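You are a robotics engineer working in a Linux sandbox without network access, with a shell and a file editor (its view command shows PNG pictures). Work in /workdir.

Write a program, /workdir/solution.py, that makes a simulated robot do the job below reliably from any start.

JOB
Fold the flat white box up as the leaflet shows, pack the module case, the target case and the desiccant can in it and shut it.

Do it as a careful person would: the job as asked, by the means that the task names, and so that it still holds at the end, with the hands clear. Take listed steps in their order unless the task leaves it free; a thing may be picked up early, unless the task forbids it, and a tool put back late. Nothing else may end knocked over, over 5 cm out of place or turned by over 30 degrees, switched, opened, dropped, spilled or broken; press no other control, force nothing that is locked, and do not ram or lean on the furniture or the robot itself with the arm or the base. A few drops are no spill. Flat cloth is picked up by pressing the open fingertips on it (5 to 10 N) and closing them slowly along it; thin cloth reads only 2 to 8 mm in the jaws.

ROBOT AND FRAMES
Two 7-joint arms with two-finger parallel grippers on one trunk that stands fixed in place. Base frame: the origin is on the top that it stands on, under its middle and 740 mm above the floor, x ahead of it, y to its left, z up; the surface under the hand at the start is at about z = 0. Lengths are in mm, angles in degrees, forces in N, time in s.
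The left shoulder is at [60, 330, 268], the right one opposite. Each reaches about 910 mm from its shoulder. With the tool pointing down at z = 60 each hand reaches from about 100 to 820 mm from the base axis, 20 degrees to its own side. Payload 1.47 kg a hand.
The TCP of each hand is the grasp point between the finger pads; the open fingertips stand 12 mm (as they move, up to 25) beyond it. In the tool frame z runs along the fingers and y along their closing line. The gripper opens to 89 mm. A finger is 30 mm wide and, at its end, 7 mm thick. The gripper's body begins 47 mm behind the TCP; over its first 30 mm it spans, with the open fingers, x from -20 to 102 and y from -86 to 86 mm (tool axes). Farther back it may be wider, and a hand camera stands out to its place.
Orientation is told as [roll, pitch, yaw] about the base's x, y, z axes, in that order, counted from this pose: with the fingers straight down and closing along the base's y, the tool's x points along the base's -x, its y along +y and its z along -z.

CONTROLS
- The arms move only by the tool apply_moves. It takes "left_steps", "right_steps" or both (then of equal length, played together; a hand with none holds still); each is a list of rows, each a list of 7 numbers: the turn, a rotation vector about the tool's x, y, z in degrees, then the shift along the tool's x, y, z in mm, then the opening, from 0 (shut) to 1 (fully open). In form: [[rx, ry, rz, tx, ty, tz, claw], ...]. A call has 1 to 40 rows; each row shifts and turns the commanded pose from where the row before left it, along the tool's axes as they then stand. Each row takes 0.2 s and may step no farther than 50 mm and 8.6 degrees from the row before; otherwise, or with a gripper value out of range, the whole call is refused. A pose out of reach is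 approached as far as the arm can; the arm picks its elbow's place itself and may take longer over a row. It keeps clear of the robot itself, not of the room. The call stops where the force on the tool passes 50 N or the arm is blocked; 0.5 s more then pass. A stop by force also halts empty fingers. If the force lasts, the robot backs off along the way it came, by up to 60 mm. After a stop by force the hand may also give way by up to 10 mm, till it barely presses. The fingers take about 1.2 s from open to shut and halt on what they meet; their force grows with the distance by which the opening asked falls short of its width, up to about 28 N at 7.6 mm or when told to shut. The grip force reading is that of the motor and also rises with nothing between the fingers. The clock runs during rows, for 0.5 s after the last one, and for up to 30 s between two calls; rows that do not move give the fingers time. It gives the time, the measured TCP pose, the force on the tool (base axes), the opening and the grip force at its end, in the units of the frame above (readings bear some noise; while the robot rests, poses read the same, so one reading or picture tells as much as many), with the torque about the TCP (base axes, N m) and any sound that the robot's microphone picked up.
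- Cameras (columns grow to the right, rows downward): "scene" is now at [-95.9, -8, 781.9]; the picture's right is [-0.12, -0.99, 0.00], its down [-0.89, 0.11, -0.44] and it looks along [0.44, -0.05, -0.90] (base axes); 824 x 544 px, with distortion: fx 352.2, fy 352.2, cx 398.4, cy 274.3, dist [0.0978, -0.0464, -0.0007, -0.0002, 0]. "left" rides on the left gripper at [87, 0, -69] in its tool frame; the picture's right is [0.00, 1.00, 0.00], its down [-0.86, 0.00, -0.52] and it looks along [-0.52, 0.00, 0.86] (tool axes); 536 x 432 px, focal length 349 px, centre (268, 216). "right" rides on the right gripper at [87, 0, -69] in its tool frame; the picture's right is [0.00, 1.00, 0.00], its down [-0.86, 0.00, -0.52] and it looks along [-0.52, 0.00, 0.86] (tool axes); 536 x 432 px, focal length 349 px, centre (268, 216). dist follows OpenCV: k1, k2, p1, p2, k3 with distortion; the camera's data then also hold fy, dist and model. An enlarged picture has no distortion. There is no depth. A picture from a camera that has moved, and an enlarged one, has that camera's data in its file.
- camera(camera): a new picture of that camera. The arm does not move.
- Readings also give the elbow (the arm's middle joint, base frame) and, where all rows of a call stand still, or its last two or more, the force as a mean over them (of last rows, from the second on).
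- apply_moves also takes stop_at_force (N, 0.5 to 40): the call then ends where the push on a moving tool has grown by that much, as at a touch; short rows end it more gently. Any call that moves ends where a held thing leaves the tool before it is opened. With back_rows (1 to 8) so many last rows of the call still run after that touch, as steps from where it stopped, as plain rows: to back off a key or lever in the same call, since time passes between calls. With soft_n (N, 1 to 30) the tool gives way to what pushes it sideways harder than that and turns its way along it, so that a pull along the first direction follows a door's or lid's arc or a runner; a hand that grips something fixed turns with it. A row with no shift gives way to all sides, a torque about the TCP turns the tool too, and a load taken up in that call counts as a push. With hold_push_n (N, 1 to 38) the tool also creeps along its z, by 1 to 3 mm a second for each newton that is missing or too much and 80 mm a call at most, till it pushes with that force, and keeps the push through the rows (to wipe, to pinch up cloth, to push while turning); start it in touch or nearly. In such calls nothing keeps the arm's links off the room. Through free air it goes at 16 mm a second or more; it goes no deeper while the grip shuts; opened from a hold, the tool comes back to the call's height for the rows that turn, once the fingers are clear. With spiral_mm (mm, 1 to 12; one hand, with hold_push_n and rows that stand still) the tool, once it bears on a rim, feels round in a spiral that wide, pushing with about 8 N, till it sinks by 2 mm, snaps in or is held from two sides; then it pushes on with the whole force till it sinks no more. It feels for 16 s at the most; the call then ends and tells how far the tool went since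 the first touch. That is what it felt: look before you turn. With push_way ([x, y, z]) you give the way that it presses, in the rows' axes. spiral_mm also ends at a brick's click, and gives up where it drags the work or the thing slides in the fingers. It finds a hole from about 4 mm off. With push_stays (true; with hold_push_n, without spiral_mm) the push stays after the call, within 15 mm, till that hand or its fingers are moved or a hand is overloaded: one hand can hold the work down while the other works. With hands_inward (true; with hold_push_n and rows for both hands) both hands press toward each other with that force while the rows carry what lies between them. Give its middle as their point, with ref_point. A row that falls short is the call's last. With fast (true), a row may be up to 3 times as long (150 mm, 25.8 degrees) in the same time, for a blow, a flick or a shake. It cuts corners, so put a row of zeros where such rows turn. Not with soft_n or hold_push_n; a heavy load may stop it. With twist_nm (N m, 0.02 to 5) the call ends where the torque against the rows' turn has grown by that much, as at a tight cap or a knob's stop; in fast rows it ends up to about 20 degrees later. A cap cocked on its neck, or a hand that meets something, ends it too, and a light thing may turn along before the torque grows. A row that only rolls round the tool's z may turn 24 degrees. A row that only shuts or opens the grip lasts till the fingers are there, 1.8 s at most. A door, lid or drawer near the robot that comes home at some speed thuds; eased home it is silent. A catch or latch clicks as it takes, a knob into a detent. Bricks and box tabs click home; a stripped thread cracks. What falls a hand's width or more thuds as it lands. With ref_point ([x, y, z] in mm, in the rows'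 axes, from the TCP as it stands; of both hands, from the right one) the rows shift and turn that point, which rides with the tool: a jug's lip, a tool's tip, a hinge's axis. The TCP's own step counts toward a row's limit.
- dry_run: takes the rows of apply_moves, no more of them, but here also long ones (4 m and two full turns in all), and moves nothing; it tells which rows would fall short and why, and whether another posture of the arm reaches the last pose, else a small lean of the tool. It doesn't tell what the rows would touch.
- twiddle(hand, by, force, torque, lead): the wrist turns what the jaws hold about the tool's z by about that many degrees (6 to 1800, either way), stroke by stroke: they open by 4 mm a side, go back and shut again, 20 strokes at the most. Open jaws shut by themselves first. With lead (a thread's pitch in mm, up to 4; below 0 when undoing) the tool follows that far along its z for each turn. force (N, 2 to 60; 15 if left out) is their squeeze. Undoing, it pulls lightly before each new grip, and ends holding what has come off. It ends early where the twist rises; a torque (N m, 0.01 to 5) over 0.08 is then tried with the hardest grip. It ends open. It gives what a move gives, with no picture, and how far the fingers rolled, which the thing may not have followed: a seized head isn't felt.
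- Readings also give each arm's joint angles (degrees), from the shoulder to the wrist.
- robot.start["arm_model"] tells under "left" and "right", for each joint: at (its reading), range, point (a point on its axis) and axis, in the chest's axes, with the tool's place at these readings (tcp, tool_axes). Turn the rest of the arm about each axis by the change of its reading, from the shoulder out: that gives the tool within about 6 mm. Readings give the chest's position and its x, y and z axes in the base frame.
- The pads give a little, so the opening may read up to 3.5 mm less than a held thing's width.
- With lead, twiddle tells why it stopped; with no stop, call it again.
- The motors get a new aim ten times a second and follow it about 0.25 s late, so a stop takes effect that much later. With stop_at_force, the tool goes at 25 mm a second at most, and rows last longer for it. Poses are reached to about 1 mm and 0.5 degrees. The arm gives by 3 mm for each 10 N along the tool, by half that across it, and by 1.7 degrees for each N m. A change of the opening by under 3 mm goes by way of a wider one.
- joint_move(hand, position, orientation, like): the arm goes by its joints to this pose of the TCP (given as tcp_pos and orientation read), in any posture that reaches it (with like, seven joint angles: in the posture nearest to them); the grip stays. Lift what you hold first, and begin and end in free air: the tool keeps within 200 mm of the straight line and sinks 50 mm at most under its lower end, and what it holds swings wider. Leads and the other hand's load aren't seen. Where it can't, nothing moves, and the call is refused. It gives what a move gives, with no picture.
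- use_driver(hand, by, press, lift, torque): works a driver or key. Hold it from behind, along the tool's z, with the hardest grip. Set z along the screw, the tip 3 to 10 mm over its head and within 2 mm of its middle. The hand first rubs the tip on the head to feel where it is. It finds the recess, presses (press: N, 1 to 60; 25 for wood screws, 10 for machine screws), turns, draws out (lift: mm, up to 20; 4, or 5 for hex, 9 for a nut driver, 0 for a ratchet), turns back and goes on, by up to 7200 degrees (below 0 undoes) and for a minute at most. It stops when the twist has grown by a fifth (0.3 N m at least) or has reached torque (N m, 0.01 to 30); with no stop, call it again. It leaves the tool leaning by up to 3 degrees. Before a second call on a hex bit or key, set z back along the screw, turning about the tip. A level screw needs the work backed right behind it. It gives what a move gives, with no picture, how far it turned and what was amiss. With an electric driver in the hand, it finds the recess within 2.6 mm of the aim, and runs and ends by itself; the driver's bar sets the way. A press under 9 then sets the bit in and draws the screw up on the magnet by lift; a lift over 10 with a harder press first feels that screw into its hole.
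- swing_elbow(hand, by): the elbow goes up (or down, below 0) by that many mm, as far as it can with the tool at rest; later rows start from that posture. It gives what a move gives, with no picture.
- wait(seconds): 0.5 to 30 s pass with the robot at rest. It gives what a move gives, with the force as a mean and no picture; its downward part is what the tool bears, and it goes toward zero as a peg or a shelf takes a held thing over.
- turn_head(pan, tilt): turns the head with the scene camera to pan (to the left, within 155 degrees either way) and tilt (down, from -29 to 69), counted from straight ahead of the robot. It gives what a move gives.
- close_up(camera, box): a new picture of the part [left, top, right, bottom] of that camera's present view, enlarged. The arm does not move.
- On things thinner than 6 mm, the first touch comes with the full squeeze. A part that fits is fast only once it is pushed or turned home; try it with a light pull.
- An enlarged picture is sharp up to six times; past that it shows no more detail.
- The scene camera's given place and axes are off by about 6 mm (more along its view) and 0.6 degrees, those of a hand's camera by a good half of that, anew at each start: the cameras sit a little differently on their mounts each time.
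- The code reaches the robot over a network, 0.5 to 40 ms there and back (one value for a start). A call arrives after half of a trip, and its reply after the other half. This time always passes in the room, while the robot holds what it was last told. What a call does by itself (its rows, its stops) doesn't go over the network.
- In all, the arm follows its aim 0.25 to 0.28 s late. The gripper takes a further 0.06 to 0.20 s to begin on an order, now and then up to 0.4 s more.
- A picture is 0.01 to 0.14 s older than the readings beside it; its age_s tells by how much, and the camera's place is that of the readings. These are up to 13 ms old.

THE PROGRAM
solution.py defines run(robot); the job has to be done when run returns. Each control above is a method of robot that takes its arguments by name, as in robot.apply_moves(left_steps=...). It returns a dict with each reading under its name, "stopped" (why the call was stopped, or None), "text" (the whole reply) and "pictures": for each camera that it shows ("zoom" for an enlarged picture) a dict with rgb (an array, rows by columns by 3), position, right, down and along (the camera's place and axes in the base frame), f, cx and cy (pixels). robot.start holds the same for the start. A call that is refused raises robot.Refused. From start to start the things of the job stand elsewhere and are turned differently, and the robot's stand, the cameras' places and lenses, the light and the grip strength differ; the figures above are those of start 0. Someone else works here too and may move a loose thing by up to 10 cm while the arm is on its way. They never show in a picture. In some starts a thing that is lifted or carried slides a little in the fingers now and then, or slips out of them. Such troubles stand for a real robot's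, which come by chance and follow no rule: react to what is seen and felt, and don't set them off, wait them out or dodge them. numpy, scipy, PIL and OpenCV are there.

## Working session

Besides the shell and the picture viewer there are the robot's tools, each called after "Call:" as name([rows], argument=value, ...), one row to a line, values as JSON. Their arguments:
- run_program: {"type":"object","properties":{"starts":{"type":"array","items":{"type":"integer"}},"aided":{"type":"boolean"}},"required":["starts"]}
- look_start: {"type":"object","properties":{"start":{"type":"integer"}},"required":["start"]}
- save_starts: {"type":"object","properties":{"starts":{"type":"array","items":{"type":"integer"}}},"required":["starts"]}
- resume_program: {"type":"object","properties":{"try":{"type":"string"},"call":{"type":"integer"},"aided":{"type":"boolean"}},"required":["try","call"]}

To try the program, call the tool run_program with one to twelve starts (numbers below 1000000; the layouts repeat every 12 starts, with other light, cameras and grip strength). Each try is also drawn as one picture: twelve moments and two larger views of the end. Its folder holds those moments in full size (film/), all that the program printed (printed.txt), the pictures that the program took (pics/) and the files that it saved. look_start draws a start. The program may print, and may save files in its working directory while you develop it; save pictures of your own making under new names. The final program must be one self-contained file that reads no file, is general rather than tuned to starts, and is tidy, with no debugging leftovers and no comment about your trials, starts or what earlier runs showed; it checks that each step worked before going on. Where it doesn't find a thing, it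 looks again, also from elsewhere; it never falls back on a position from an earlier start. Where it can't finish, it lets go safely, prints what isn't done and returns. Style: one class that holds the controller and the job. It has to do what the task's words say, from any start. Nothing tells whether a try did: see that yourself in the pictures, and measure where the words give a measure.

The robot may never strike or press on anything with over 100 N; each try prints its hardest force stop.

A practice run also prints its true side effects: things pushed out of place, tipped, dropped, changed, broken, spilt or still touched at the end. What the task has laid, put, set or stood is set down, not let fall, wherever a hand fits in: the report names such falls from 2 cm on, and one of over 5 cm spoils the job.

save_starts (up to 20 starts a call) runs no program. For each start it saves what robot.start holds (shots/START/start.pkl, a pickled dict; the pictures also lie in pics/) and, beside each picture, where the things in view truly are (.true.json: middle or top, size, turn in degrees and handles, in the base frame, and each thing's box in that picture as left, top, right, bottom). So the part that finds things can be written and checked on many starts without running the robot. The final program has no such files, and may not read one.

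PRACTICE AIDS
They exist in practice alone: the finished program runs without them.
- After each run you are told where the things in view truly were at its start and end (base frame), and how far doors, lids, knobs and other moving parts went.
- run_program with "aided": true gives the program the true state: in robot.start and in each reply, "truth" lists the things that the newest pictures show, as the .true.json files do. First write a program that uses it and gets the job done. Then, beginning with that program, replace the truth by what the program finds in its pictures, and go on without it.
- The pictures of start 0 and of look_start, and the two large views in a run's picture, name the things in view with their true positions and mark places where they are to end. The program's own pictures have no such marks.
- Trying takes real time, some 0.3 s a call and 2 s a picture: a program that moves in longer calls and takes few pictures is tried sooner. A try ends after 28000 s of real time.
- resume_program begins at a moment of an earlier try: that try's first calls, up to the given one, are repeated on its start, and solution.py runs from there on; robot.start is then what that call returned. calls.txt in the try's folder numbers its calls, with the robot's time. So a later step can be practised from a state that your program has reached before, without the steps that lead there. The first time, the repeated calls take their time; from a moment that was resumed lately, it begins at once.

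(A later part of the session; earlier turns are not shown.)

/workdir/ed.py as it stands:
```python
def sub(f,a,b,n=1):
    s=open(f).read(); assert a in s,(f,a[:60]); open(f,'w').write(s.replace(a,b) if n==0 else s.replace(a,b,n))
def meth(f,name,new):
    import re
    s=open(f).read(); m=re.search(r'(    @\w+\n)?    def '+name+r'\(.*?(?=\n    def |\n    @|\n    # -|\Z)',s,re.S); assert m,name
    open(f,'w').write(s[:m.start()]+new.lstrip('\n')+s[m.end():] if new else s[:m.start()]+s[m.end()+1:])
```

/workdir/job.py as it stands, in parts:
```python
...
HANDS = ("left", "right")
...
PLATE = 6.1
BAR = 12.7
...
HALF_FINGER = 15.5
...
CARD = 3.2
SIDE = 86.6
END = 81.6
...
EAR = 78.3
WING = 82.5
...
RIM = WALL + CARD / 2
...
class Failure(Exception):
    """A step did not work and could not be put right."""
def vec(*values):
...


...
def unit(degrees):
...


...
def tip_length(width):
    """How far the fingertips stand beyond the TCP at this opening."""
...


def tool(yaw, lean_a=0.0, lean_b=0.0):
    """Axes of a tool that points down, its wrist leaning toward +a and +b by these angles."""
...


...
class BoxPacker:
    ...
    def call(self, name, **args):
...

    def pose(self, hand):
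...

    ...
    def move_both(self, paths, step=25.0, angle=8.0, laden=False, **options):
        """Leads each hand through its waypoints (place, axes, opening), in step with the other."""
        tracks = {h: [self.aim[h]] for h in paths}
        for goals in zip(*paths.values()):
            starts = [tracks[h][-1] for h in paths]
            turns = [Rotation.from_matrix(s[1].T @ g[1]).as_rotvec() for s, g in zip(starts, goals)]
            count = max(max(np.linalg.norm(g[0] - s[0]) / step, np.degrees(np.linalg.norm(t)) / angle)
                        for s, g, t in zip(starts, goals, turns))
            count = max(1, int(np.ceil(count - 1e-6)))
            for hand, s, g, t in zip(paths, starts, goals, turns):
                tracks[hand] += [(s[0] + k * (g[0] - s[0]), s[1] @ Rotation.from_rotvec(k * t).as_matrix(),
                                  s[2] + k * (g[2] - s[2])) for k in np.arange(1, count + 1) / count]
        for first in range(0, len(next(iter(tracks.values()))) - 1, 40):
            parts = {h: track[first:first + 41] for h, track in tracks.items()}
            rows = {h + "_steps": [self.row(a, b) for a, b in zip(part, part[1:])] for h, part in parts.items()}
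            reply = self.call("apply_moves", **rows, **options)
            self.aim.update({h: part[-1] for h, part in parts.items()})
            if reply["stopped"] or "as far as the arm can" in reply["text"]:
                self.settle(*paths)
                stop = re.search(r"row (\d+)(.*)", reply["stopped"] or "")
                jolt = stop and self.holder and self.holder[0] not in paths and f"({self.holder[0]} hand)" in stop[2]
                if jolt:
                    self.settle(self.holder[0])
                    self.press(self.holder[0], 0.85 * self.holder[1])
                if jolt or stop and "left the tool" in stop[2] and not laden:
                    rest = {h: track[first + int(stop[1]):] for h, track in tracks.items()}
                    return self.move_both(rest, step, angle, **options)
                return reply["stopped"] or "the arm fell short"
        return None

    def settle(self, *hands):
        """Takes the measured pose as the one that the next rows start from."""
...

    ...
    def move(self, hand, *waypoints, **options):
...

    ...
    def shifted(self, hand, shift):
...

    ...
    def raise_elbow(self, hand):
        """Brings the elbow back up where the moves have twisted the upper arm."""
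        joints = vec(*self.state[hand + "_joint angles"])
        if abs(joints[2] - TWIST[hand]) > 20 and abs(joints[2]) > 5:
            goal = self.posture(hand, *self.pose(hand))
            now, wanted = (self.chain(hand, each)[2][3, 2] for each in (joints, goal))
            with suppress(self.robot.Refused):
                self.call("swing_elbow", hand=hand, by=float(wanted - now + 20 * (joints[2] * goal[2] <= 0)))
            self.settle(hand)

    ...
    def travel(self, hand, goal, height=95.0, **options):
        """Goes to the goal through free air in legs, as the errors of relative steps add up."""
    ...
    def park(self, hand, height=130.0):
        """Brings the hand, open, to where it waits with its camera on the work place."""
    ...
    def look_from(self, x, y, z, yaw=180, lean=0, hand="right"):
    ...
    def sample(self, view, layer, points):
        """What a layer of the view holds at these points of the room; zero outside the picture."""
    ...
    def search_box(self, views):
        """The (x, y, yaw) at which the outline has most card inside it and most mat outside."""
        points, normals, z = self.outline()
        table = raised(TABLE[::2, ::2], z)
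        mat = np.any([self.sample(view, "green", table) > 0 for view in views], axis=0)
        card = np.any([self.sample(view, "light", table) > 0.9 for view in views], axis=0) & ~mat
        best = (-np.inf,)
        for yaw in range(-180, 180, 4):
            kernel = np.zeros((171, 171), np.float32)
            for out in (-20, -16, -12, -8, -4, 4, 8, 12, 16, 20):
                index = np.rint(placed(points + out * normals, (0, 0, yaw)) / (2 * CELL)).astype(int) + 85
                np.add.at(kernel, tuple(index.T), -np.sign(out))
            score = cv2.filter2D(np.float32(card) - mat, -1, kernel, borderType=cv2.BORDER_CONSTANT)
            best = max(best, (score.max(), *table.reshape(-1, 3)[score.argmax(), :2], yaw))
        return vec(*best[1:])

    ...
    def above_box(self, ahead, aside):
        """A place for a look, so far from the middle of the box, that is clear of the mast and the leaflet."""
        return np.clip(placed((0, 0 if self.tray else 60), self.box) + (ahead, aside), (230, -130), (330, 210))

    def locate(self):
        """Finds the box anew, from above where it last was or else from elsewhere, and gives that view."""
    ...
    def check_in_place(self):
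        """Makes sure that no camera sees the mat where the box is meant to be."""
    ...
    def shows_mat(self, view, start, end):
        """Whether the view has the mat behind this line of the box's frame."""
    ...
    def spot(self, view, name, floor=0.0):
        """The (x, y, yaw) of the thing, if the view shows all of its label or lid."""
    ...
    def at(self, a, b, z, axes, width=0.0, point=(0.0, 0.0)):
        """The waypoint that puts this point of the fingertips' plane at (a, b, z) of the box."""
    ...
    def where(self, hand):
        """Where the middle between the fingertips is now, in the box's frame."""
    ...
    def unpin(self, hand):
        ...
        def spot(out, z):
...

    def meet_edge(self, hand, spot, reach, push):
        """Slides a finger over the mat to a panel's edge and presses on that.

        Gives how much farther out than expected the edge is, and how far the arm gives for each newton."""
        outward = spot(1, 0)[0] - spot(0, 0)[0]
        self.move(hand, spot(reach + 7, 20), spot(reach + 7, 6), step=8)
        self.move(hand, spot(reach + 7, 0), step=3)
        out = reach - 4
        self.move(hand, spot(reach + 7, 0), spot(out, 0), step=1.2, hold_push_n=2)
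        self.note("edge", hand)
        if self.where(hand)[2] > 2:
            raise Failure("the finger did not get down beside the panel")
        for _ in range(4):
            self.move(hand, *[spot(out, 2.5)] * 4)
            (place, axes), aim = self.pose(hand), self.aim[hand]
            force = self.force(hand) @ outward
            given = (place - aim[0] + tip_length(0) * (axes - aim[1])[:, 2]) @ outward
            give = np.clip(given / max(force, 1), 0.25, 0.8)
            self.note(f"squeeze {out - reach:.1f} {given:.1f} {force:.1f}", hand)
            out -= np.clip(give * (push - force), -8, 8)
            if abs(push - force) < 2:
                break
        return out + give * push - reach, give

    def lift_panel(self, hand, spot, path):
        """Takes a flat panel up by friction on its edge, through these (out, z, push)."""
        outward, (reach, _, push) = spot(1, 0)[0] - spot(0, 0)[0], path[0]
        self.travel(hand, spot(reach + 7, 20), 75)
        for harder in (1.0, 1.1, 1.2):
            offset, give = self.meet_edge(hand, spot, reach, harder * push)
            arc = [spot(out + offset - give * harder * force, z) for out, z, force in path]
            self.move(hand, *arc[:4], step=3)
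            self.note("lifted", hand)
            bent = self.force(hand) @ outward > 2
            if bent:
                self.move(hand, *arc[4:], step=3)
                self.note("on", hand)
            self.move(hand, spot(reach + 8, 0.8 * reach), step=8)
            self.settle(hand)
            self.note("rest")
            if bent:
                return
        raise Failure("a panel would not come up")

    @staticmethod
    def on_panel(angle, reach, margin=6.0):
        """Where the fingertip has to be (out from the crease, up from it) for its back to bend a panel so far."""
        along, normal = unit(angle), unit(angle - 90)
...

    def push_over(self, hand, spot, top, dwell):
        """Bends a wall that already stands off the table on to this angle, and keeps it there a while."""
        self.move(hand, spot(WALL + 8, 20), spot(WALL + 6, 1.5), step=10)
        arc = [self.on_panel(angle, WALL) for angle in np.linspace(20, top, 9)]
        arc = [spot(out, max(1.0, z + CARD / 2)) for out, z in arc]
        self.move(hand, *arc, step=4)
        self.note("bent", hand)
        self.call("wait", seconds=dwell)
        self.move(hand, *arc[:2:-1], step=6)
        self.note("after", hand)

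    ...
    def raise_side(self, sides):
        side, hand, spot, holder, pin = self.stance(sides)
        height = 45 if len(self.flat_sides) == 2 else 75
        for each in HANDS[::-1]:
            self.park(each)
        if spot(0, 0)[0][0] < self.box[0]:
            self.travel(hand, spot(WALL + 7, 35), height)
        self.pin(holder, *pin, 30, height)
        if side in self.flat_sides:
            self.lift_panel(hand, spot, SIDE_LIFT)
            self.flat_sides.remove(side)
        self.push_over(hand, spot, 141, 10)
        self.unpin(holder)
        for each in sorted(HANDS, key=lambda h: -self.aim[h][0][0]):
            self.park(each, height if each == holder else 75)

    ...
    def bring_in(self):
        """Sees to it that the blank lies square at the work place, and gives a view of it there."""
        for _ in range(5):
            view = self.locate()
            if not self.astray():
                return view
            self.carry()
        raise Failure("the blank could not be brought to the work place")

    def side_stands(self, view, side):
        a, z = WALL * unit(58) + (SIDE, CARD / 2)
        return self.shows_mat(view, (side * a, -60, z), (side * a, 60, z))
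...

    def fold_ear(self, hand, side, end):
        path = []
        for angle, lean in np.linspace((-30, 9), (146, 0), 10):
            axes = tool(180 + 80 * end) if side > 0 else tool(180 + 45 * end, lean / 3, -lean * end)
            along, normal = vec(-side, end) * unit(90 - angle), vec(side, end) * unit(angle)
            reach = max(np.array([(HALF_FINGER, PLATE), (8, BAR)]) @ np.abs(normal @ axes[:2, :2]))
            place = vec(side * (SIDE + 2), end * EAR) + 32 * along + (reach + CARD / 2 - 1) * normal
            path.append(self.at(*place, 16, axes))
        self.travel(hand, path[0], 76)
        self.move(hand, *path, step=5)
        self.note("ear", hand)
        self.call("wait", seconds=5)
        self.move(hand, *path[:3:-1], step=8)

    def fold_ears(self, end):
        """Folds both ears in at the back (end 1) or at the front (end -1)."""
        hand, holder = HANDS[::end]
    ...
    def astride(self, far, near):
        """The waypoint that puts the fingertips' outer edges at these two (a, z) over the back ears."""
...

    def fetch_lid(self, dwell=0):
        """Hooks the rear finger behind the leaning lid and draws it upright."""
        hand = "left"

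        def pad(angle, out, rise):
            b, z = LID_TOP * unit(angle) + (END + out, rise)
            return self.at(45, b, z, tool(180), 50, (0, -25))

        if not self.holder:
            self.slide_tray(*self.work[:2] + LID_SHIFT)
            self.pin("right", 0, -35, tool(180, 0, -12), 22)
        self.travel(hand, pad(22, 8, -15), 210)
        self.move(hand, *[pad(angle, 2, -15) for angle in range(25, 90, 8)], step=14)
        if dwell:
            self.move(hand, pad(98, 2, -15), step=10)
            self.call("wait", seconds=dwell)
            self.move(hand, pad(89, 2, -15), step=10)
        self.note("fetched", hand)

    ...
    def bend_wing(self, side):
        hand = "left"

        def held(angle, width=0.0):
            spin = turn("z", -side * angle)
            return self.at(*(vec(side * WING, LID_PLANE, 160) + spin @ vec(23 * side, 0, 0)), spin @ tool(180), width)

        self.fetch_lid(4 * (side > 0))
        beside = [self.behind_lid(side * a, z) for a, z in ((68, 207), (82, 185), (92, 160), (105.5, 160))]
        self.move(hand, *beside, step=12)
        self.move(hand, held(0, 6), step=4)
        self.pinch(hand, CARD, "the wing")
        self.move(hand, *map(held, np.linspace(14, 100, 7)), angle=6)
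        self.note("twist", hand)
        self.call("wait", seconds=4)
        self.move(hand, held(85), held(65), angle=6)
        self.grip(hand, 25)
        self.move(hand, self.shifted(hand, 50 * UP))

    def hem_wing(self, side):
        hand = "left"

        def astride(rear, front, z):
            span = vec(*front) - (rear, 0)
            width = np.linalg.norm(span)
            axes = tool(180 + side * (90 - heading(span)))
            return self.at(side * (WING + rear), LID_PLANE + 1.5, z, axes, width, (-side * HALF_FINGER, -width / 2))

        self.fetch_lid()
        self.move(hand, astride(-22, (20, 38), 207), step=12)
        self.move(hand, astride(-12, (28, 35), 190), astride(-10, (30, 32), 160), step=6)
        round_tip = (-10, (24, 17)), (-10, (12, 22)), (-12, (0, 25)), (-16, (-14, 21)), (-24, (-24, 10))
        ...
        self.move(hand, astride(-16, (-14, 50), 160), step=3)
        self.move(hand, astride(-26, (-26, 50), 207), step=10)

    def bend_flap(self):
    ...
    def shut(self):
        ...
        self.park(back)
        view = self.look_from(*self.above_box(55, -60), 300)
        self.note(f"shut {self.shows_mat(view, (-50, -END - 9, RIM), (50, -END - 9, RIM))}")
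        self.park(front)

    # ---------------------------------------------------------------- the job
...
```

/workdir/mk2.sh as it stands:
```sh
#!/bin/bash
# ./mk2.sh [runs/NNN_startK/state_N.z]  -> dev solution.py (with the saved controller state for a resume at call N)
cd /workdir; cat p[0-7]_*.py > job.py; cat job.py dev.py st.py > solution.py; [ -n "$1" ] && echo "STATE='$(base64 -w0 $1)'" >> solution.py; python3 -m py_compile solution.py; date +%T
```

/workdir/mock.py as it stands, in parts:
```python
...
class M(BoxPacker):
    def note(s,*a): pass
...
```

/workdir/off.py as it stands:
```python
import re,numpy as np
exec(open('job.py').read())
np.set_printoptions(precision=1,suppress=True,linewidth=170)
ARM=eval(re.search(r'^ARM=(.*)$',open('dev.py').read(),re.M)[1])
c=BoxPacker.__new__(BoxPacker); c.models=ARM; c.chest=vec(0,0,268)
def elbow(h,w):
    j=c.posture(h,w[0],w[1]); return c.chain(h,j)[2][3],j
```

```bash
cd /workdir && cat > e.py <<'E'
from ed import *
sub('p2_see.py','''"light", table) > 0.9 for''','''"light", table) > (0.2 if self.tray else 0.9) for''')
sub('p2_see.py','''        card = np.any([self.sample(view, "light", table) > (0.2 if self.tray else 0.9) for view in views], axis=0) & ~mat
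''','''        light = np.max([self.sample(view, "light", table) for view in views], axis=0)
        card = (light > (0.2 if self.tray else 0.9)) & ~mat
''')
sub('p2_see.py','for yaw in range(-180, 180, 4):','for yaw in range(-60, 61, 4) if self.tray else range(-180, 180, 4):')
sub('p2_see.py','(330, 210))','(330, 160))')
sub('p1_motion.py','abs(joints[2]) > 5:','abs(joints[2]) > 12:')
sub('p1_motion.py','''                    self.settle(self.holder[0])
                    self.press(self.holder[0], 0.85 * self.holder[1])
''','''                    self.press_again()
''')
meth('p3_fold.py','pin','''
    def pin(self, hand, a, b, axes, push, height=85.0, brace=0.0):
        """Holds the box's floor down with shut fingers."""
        self.travel(hand, self.at(a, b, height - 30, axes), height)
        self.check_in_place()
        self.move(hand, self.at(a, b, CARD + 12, axes), step=15)
        self.move(hand, self.at(a, b, CARD + 3, axes), step=5)
        self.press(hand, push, brace)
        self.check_in_place()
''')
meth('p3_fold.py','press','''
    def press(self, hand, push, brace=0.0):
        """Builds up a lasting push straight down, by and by; brace is the share of it that goes sideways."""
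        lasting = dict(push_stays=True, push_way=(-self.aim[hand][1][2]).tolist())
        self.move(hand, *[self.aim[hand]] * 3, hold_push_n=min(push, 12), **lasting)
        for force in np.arange(push, 13, -4.5)[::-1].tolist():
            shift = 0.35 * (self.force(hand) + force * brace) * (1, 1, 0)
            self.move(hand, *[self.shifted(hand, k * shift) for k in (0.5, 1, 1, 1)], hold_push_n=force, **lasting)
        self.note("pin", hand)
        self.holder = hand, push, brace
        if self.force(hand)[2] < 0.6 * push - 1:
            raise Failure("the box could not be held down")

    def press_again(self):
        """Takes hold again after a jolt has ended the push."""
        self.settle(*HANDS)
        self.press(*self.holder)

    def dwell(self, seconds):
        """Gives a bent crease the time to take a set."""
        if self.call("wait", seconds=seconds)["stopped"]:
            if not self.holder:
                raise Failure("a hand was pushed too hard")
            self.press_again()
''')
for f in ('p3_fold.py','p4_rest.py','p6_shut.py'):
    import re
    s=open(f).read(); s=re.sub(r'(?<!if )self\.call\("wait", seconds=([\w.]+)\)',r'self.dwell(\1)',s); open(f,'w').write(s)
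meth('p3_fold.py','meet_edge','''
    def meet_edge(self, hand, spot, reach, push):
        """Slides a finger over the mat to a panel's edge and presses on that.

        Gives how much farther out than expected the edge is and how far the arm gives for each newton, or None if
        the finger slipped over the edge."""
        outward = spot(1, 0)[0] - spot(0, 0)[0]
        self.move(hand, spot(reach + 7, 20), spot(reach + 7, 6), step=8)
        self.move(hand, spot(reach + 7, 0), step=3)
        for out in reach - np.arange(-1, 12, 3):
            self.move(hand, self.aim[hand], spot(out, 0), step=1.2, hold_push_n=2)
            self.note("edge", hand)
            if self.force(hand) @ outward > 3.5:
                break
        for _ in range(5):
            self.move(hand, *[spot(out, 2)] * 4)
            (place, axes), aim = self.pose(hand), self.aim[hand]
            force = self.force(hand) @ outward
            given = (place - aim[0] + tip_length(0) * (axes - aim[1])[:, 2]) @ outward
            give = np.clip(given / max(force, 1), 0.25, 0.8)
            self.note(f"squeeze {out - reach:.1f} {given:.1f} {force:.1f}", *HANDS)
            if force < 1.5 and self.where(hand)[2] > 2.3:
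                break
            out -= np.clip(give * (push - force), -6, 6)
            if abs(push - force) < 2:
                return out + give * push - reach, give
        return None
''')
meth('p3_fold.py','lift_panel','''
    def lift_panel(self, hand, spot, path):
        """Takes a flat panel up by friction on its edge, through these (out, z, push)."""
        outward, (reach, _, push) = spot(1, 0)[0] - spot(0, 0)[0], path[0]
        self.travel(hand, spot(reach + 7, 20), 75)
        for harder in (1.0, 1.05, 1.15):
            edge, bent = self.meet_edge(hand, spot, reach, harder * push), False
            if edge:
                offset, give = edge
                arc = [spot(out + offset - give * harder * force, z) for out, z, force in path]
                self.move(hand, *arc[:4], step=3)
                self.note("lifted", hand)
                bent = self.force(hand) @ outward > 2
                if bent:
                    self.move(hand, *arc[4:], step=3)
                    self.note("on", hand)
            self.move(hand, spot(reach + 8, 0.8 * reach), step=8)
            self.settle(hand)
            self.note("rest")
            if bent:
                return
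        raise Failure("a panel would not come up")
''')
sub('p3_fold.py','self.pin(holder, *pin, 30, height)','self.pin(holder, *pin, 30, height, 0.25 * side * self.axes[:, 0])')
meth('p3_fold.py','fold_ear','''
    def fold_ear(self, hand, side, end):
        """Sweeps an ear round with the fingertip ahead, as a push high up would tip it onto the floor and jam it."""
        path = []
        for angle, lean in np.linspace((-30, 9), (146, 0), 10):
            along, normal = vec(-side, end) * unit(90 - angle), vec(side, end) * unit(angle)
            axes = tool(180 + 80 * end, *4 * normal) if side > 0 else tool(180 + 45 * end, *3 * normal - lean * along)
            reach = max(np.array([(HALF_FINGER, PLATE), (8, BAR)]) @ np.abs(normal @ axes[:2, :2]))
            place = vec(side * (SIDE + 2), end * EAR) + 32 * along + (reach + CARD / 2 - 1) * normal
            path.append(self.at(*place, 13, axes))
        self.travel(hand, path[0], 76)
        self.move(hand, *path, step=5)
        self.note("ear", hand)
        self.dwell(5)
        self.move(hand, *path[:3:-1], step=8)
''')
sub('p4_rest.py','''        self.move(hand, astride(-26, (-26, 50), 207), step=10)
''','''        self.move(hand, astride(-26, (-26, 50), 207), astride(-26, (-26, 50), 235), step=10)
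        self.park(hand, 250)
        self.unpin("right")
''')
sub('p4_rest.py','''        if not self.holder:
            self.fetch_lid()
''','''        self.fetch_lid()
''')
sub('p4_rest.py','tool(180, 0, -12), 22)','tool(180, 0, -12), 24)')
sub('p4_rest.py','def fetch_lid(self, dwell=0)','def fetch_lid(self, overbend=False)')
sub('p4_rest.py','''        if dwell:
''','''        if overbend:
''')
sub('p4_rest.py','self.dwell(dwell)','self.dwell(4)')
sub('p4_rest.py','self.fetch_lid(4 * (side > 0))','self.fetch_lid(overbend=side > 0)')
sub('p3_fold.py','top, dwell):','top, seconds):')
sub('p3_fold.py','self.dwell(dwell)','self.dwell(seconds)')
sub('p6_shut.py','''        view = self.look_from(*self.above_box(55, -60), 300)
        self.note(f"shut {self.shows_mat(view, (-50, -END - 9, RIM), (50, -END - 9, RIM))}")
        self.park(front)
''','''        view = self.locate()
        flap_in = self.shows_mat(view, (-50, -END - 7, RIM), (50, -END - 7, RIM))
        lid_down = self.shows_mat(self.look_from(*self.above_box(55, -40), 150), (-WING, -68, RIM + 10), (-WING, -45, RIM + 10))
        self.note(f"shut {flap_in} {lid_down}")
        self.park(front)
        if not (flap_in and lid_down):
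            raise Failure("the lid does not stay down with its flap inside")
''')
E
python3 e.py; ./mk2.sh; grep -n "wait" job.py; cat mock_st.py; sed -n 1,200p mock.py | head -90
```

```text
20:32:21
318:        """Brings the hand, open, to where it waits with its camera on the work place."""
594:        if self.call("wait", seconds=seconds)["stopped"]:
877:        """Has this hand hold the blank down from its own end, while the other one waits."""
def stage(c): c.run()
from off import *
from see0 import truth
import pickle,sys,inspect
def jac(c,h,q):
    tcp,now,P,H=c.chain(h,q); return tcp,now,P,np.vstack([np.cross(H,tcp-P).T,300*H.T])
def ik(c,h,q,place,axes):
    q=q.copy()
    for _ in range(6):
        tcp,now,P,J=jac(c,h,q); e=np.r_[place-tcp,300*Rotation.from_matrix(axes@now.T).as_rotvec()]
        d=np.degrees(J.T@np.linalg.solve(J@J.T+25*np.eye(6),e)); q+=d
        if abs(d).max()<1.5: break
    return q
class Fake:
    def swing_elbow(s,hand,by):
        h=hand; q=s.q[h]; z0=z=s.c.chain(h,q)[2][3][2]; s.swings+=1; s.t+=2
        for _ in range(60):
            if z>=z0+by: break
            n=np.linalg.svd(jac(s.c,h,q)[3])[2][-1]
            z2,k=max((s.c.chain(h,q+k*n)[2][3][2],k) for k in(3,-3))
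            if z2<z+.03: break
            q=ik(s.c,h,q+k*n,*s.p[h]); z=s.c.chain(h,q)[2][3][2]
        s.q[h]=q; return s.rep()
    class Refused(Exception): pass
    def __init__(s):
        s.p={'left':(vec(387,61,341),tool(0)),'right':(vec(467,-461,327),tool(0))}; s.w={h:89 for h in HANDS}; s.q={h:vec(*ARM[h]['at']) for h in HANDS}; s.swings=0; s.J3={h:[] for h in HANDS}; s.start=s.rep(); s.start.update({'arm_model':ARM,'chest position':[0,0,268]}); s.worst={}; s.t=0; s.n=0; s.B={}; s.held={}
    def rep(s):
        r=dict(stopped=None,text='heard: click')
        for h in HANDS: r.update({h+'_tcp_pos':list(s.p[h][0]),h+'_orientation':Rotation.from_matrix(s.p[h][1]@DOWN).as_euler('xyz',degrees=True),h+'_width':s.w[h],h+'_force':[0,0,30],h+'_joint angles':list(s.q[h])})
        return r
    def apply_moves(s,left_steps=None,right_steps=None,**k):
        S={h:r for h,r in zip(HANDS,(left_steps,right_steps)) if r}; s.n+=1; s.t+=.5
        where='/'.join([f.function for f in inspect.stack(0)[1:] if f.function not in('call','move','move_both','travel','<module>','attempt','<lambda>','run')][:2][::-1])
        for i in range(len(next(iter(S.values())))):
            s.t+=.2
            for h in S:
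                r=vec(*S[h][i]); p,A=s.p[h]; assert np.linalg.norm(r[:3])<8.6 and np.linalg.norm(r[3:6])<50
                s.p[h]=(p+A@r[3:6],A@Rotation.from_rotvec(r[:3],degrees=True).as_matrix()); s.w[h]=r[6]*89 if r[6]>0 or not s.held.get(h) else s.w[h]; s.held[h]=s.held.get(h) and r[6]==0
                q=ik(s.c,h,s.q[h],*s.p[h]); v=abs(q-s.q[h])[:6].max(); s.q[h]=q; s.J3[h].append(q[2])
                if s.p[h][0][2]<70 and 7-v<min(0,s.worst.get((where,h[0],'speed'),(0,))[0]): s.worst[where,h[0],'speed']=(round(7-v),s.p[h][0].round())
            if s.c.leaflet is None: continue
            for h in HANDS:
                if h in s.B and np.abs(s.B[h][0]-s.p[h][0]).max()+200*np.abs(s.B[h][1]-s.p[h][1]).max()<12: continue
                p,A=s.p[h]; w=(p,A,0); s.c.posture=lambda *a:s.q[h]; e,b=s.c.body(h,w); del s.c.posture; q=s.q[h]; s.B[h]=(p,A,b); wr=p-WRIST*A[:,2]-s.c.shoulder(h); W=s.w[h]/2
                pts=p+np.array([(102,0,-62),(-55,0,-100)]+[(x,y*q,z) for q in(1,-1) for x,y,z in((15,W+6,24),(-15,W+6,24),(0,W+13,16),(0,W+42,-50))])@A.T
                m=dict(elbow=420-e[1],J4=174-q[3],J3=55-abs(q[2]),mast=cdist(b,MAST).min()-80,stop=170-abs(q[6]),leaf=min(s.c.leaflet[cells(pts[:,:2])]+8+.5*pts[:,2]))
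                if len(s.B)==2: m['arms']=cdist(s.B['left'][2],s.B['right'][2]).min()-120
                for u,v in m.items():
                    key=(where,h[0],u)
                    if v<min(0,s.worst.get(key,(0,))[0]): s.worst[key]=(round(v),p.round())
        return s.rep()
    def wait(s,seconds): s.t+=seconds; return s.rep()
    def joint_move(s,hand,position,orientation,like): s.q[hand]=vec(*like); s.p[hand]=(vec(*position),turn('xyz',orientation)@DOWN); return s.rep()
class M(BoxPacker):
    def note(s,*a): pass
    def snapshot(s,h): return None
    def survey(s):
        for h,p,A in (("left", ASIDE, tool(PARK["left"][1])), ("right", (400, -380, 340), tool(180))): s.jump(h,vec(*p),A)
        for p in SURVEY[4::-1]: s.look_from(*p)
        V=[]
        for p in pickle.load(open(f'runs/051_start{s.k}/P.pkl','rb')):
            s.call=lambda *a,**k:{'pictures':{p['hand']:p}}; V.append(BoxPacker.snapshot(s,p['hand']))
        del s.call
        s.box,_=BoxPacker.fit_box(s,V[4:],truth(s.k)[0],True); s.things={n:s.spot_in(V[1:5],n) for n in THINGS}
        if s.k==3: s.things['desiccant can']=vec(185,-421,0)
        s.chart(V); s.calibrate('right',[])
    def search_box(s,v): return s.box
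    def fit_box(s,v,p,calibrate=False): return s.box,1
    def check_in_place(s): pass
    def expect(s,*a): pass
    def spot(s,v,n,*a): return BoxPacker.spot(s,v,n) if v else s.things[n].copy()
    def pinch(s,h,t,*a): s.grip(h,0); s.robot.w[h]=s.state[h+'_width']=t; s.robot.held[h]=True
    def attempt(s,f,*a): return f(*a)
    def feel(s,h,w,force=2,step=1): s.move(h,w,step=min(5,step)); return force==2
    def force(s,h): return vec(*5*unit(heading(s.aim[h][0][:2]-s.box[:2])),30)
    def ear_angle(s,*a): return 80
    def meet_edge(s,h,spot,reach,push): s.move(h,spot(reach,2),step=5); return 0,0
    def shows_mat(s,*a): return True
exec(open('mock_st.py').read())
for k in map(int,sys.argv[1:]):
    r=Fake(); c=r.c=M(r); c.k=k; stage(c)
    print(k,'calls',r.n,'t',round(r.t),'swings',r.swings,[(h,round(min(v)),round(max(v))) for h,v in r.J3.items()])
    for key,v in r.worst.items():
        if v[0]<-1: print('   ',*key,*v)
```

```bash
cd /workdir; timeout 280 python3 mock.py 0 10 2>&1 | tail -40
```

```text
The box is folded, packed and shut.
0 calls 562 t 999 swings 20 [('left', -20, 50), ('right', -48, 32)]
    bring_in/carry r stop -3 [136.  34.  44.]
    bring_in/carry r speed -2 [136.  34.  63.]
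    hold_blank/pin r speed -3 [249. -17.  38.]
    fold_ears/fold_ear l J4 -5 [148. 125.  37.]
    fold_ears/fold_ear l elbow -24 [148. 125.  76.]
    hold_blank/pin l speed -6 [249.  49.  38.]
    stage/crease_roll r speed -3 [ 249. -165.   26.]
    roll_in/unpin l speed -2 [254.  56.  47.]
    lock_front/roll_in r J4 -2 [249. -99.  75.]
    lock_front/pin l speed -4 [249.  49.  38.]
    stage/bend_wing l arms -9 [315.  -5. 184.]
    bend_flap/fetch_lid l elbow -7 [281. 202. 210.]
    pack/put_in r speed -4 [ 308. -313.   63.]
    stage/shut r speed -6 [ 270. -123.   55.]
The box is folded, packed and shut.
10 calls 590 t 1047 swings 24 [('left', -14, 50), ('right', -41, 29)]
    clear_space/set_aside r speed -2 [ 188. -185.   65.]
    bring_in/carry r stop -3 [131.  66.  44.]
    hold_blank/pin r speed -3 [255. -17.  38.]
    fold_ears/fold_ear l J4 -3 [172. 125.  37.]
    stage/crease_roll r speed -3 [ 255. -165.   26.]
    lock_front/pin l speed -3 [255.  49.  38.]
    stage/bend_wing l arms -9 [339.  -5. 184.]
    pack/put_in r speed -2 [ 320. -232.   62.]
    stage/shut r speed -6 [ 270. -123.   55.]
```

```bash
cd /workdir && cat > e.py <<'E'
from ed import *
sub('p3_fold.py','''            axes = tool(180 + 80 * end, *4 * normal) if side > 0 else tool(180 + 45 * end, *3 * normal - lean * along)
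''','''            near = tool(180 + 45 * end, np.interp(angle, (-30, 30, 60), (0, -6, 0)), -lean * end)
            axes = tool(180 + 80 * end, *4 * normal) if side > 0 else near
''')
E
python3 e.py; ./mk2.sh; timeout 280 python3 mock.py 0 2>&1 | grep -i ear
```

```text
20:33:06
    fold_ears/fold_ear l J4 -2 [135. 127.  37.]
```

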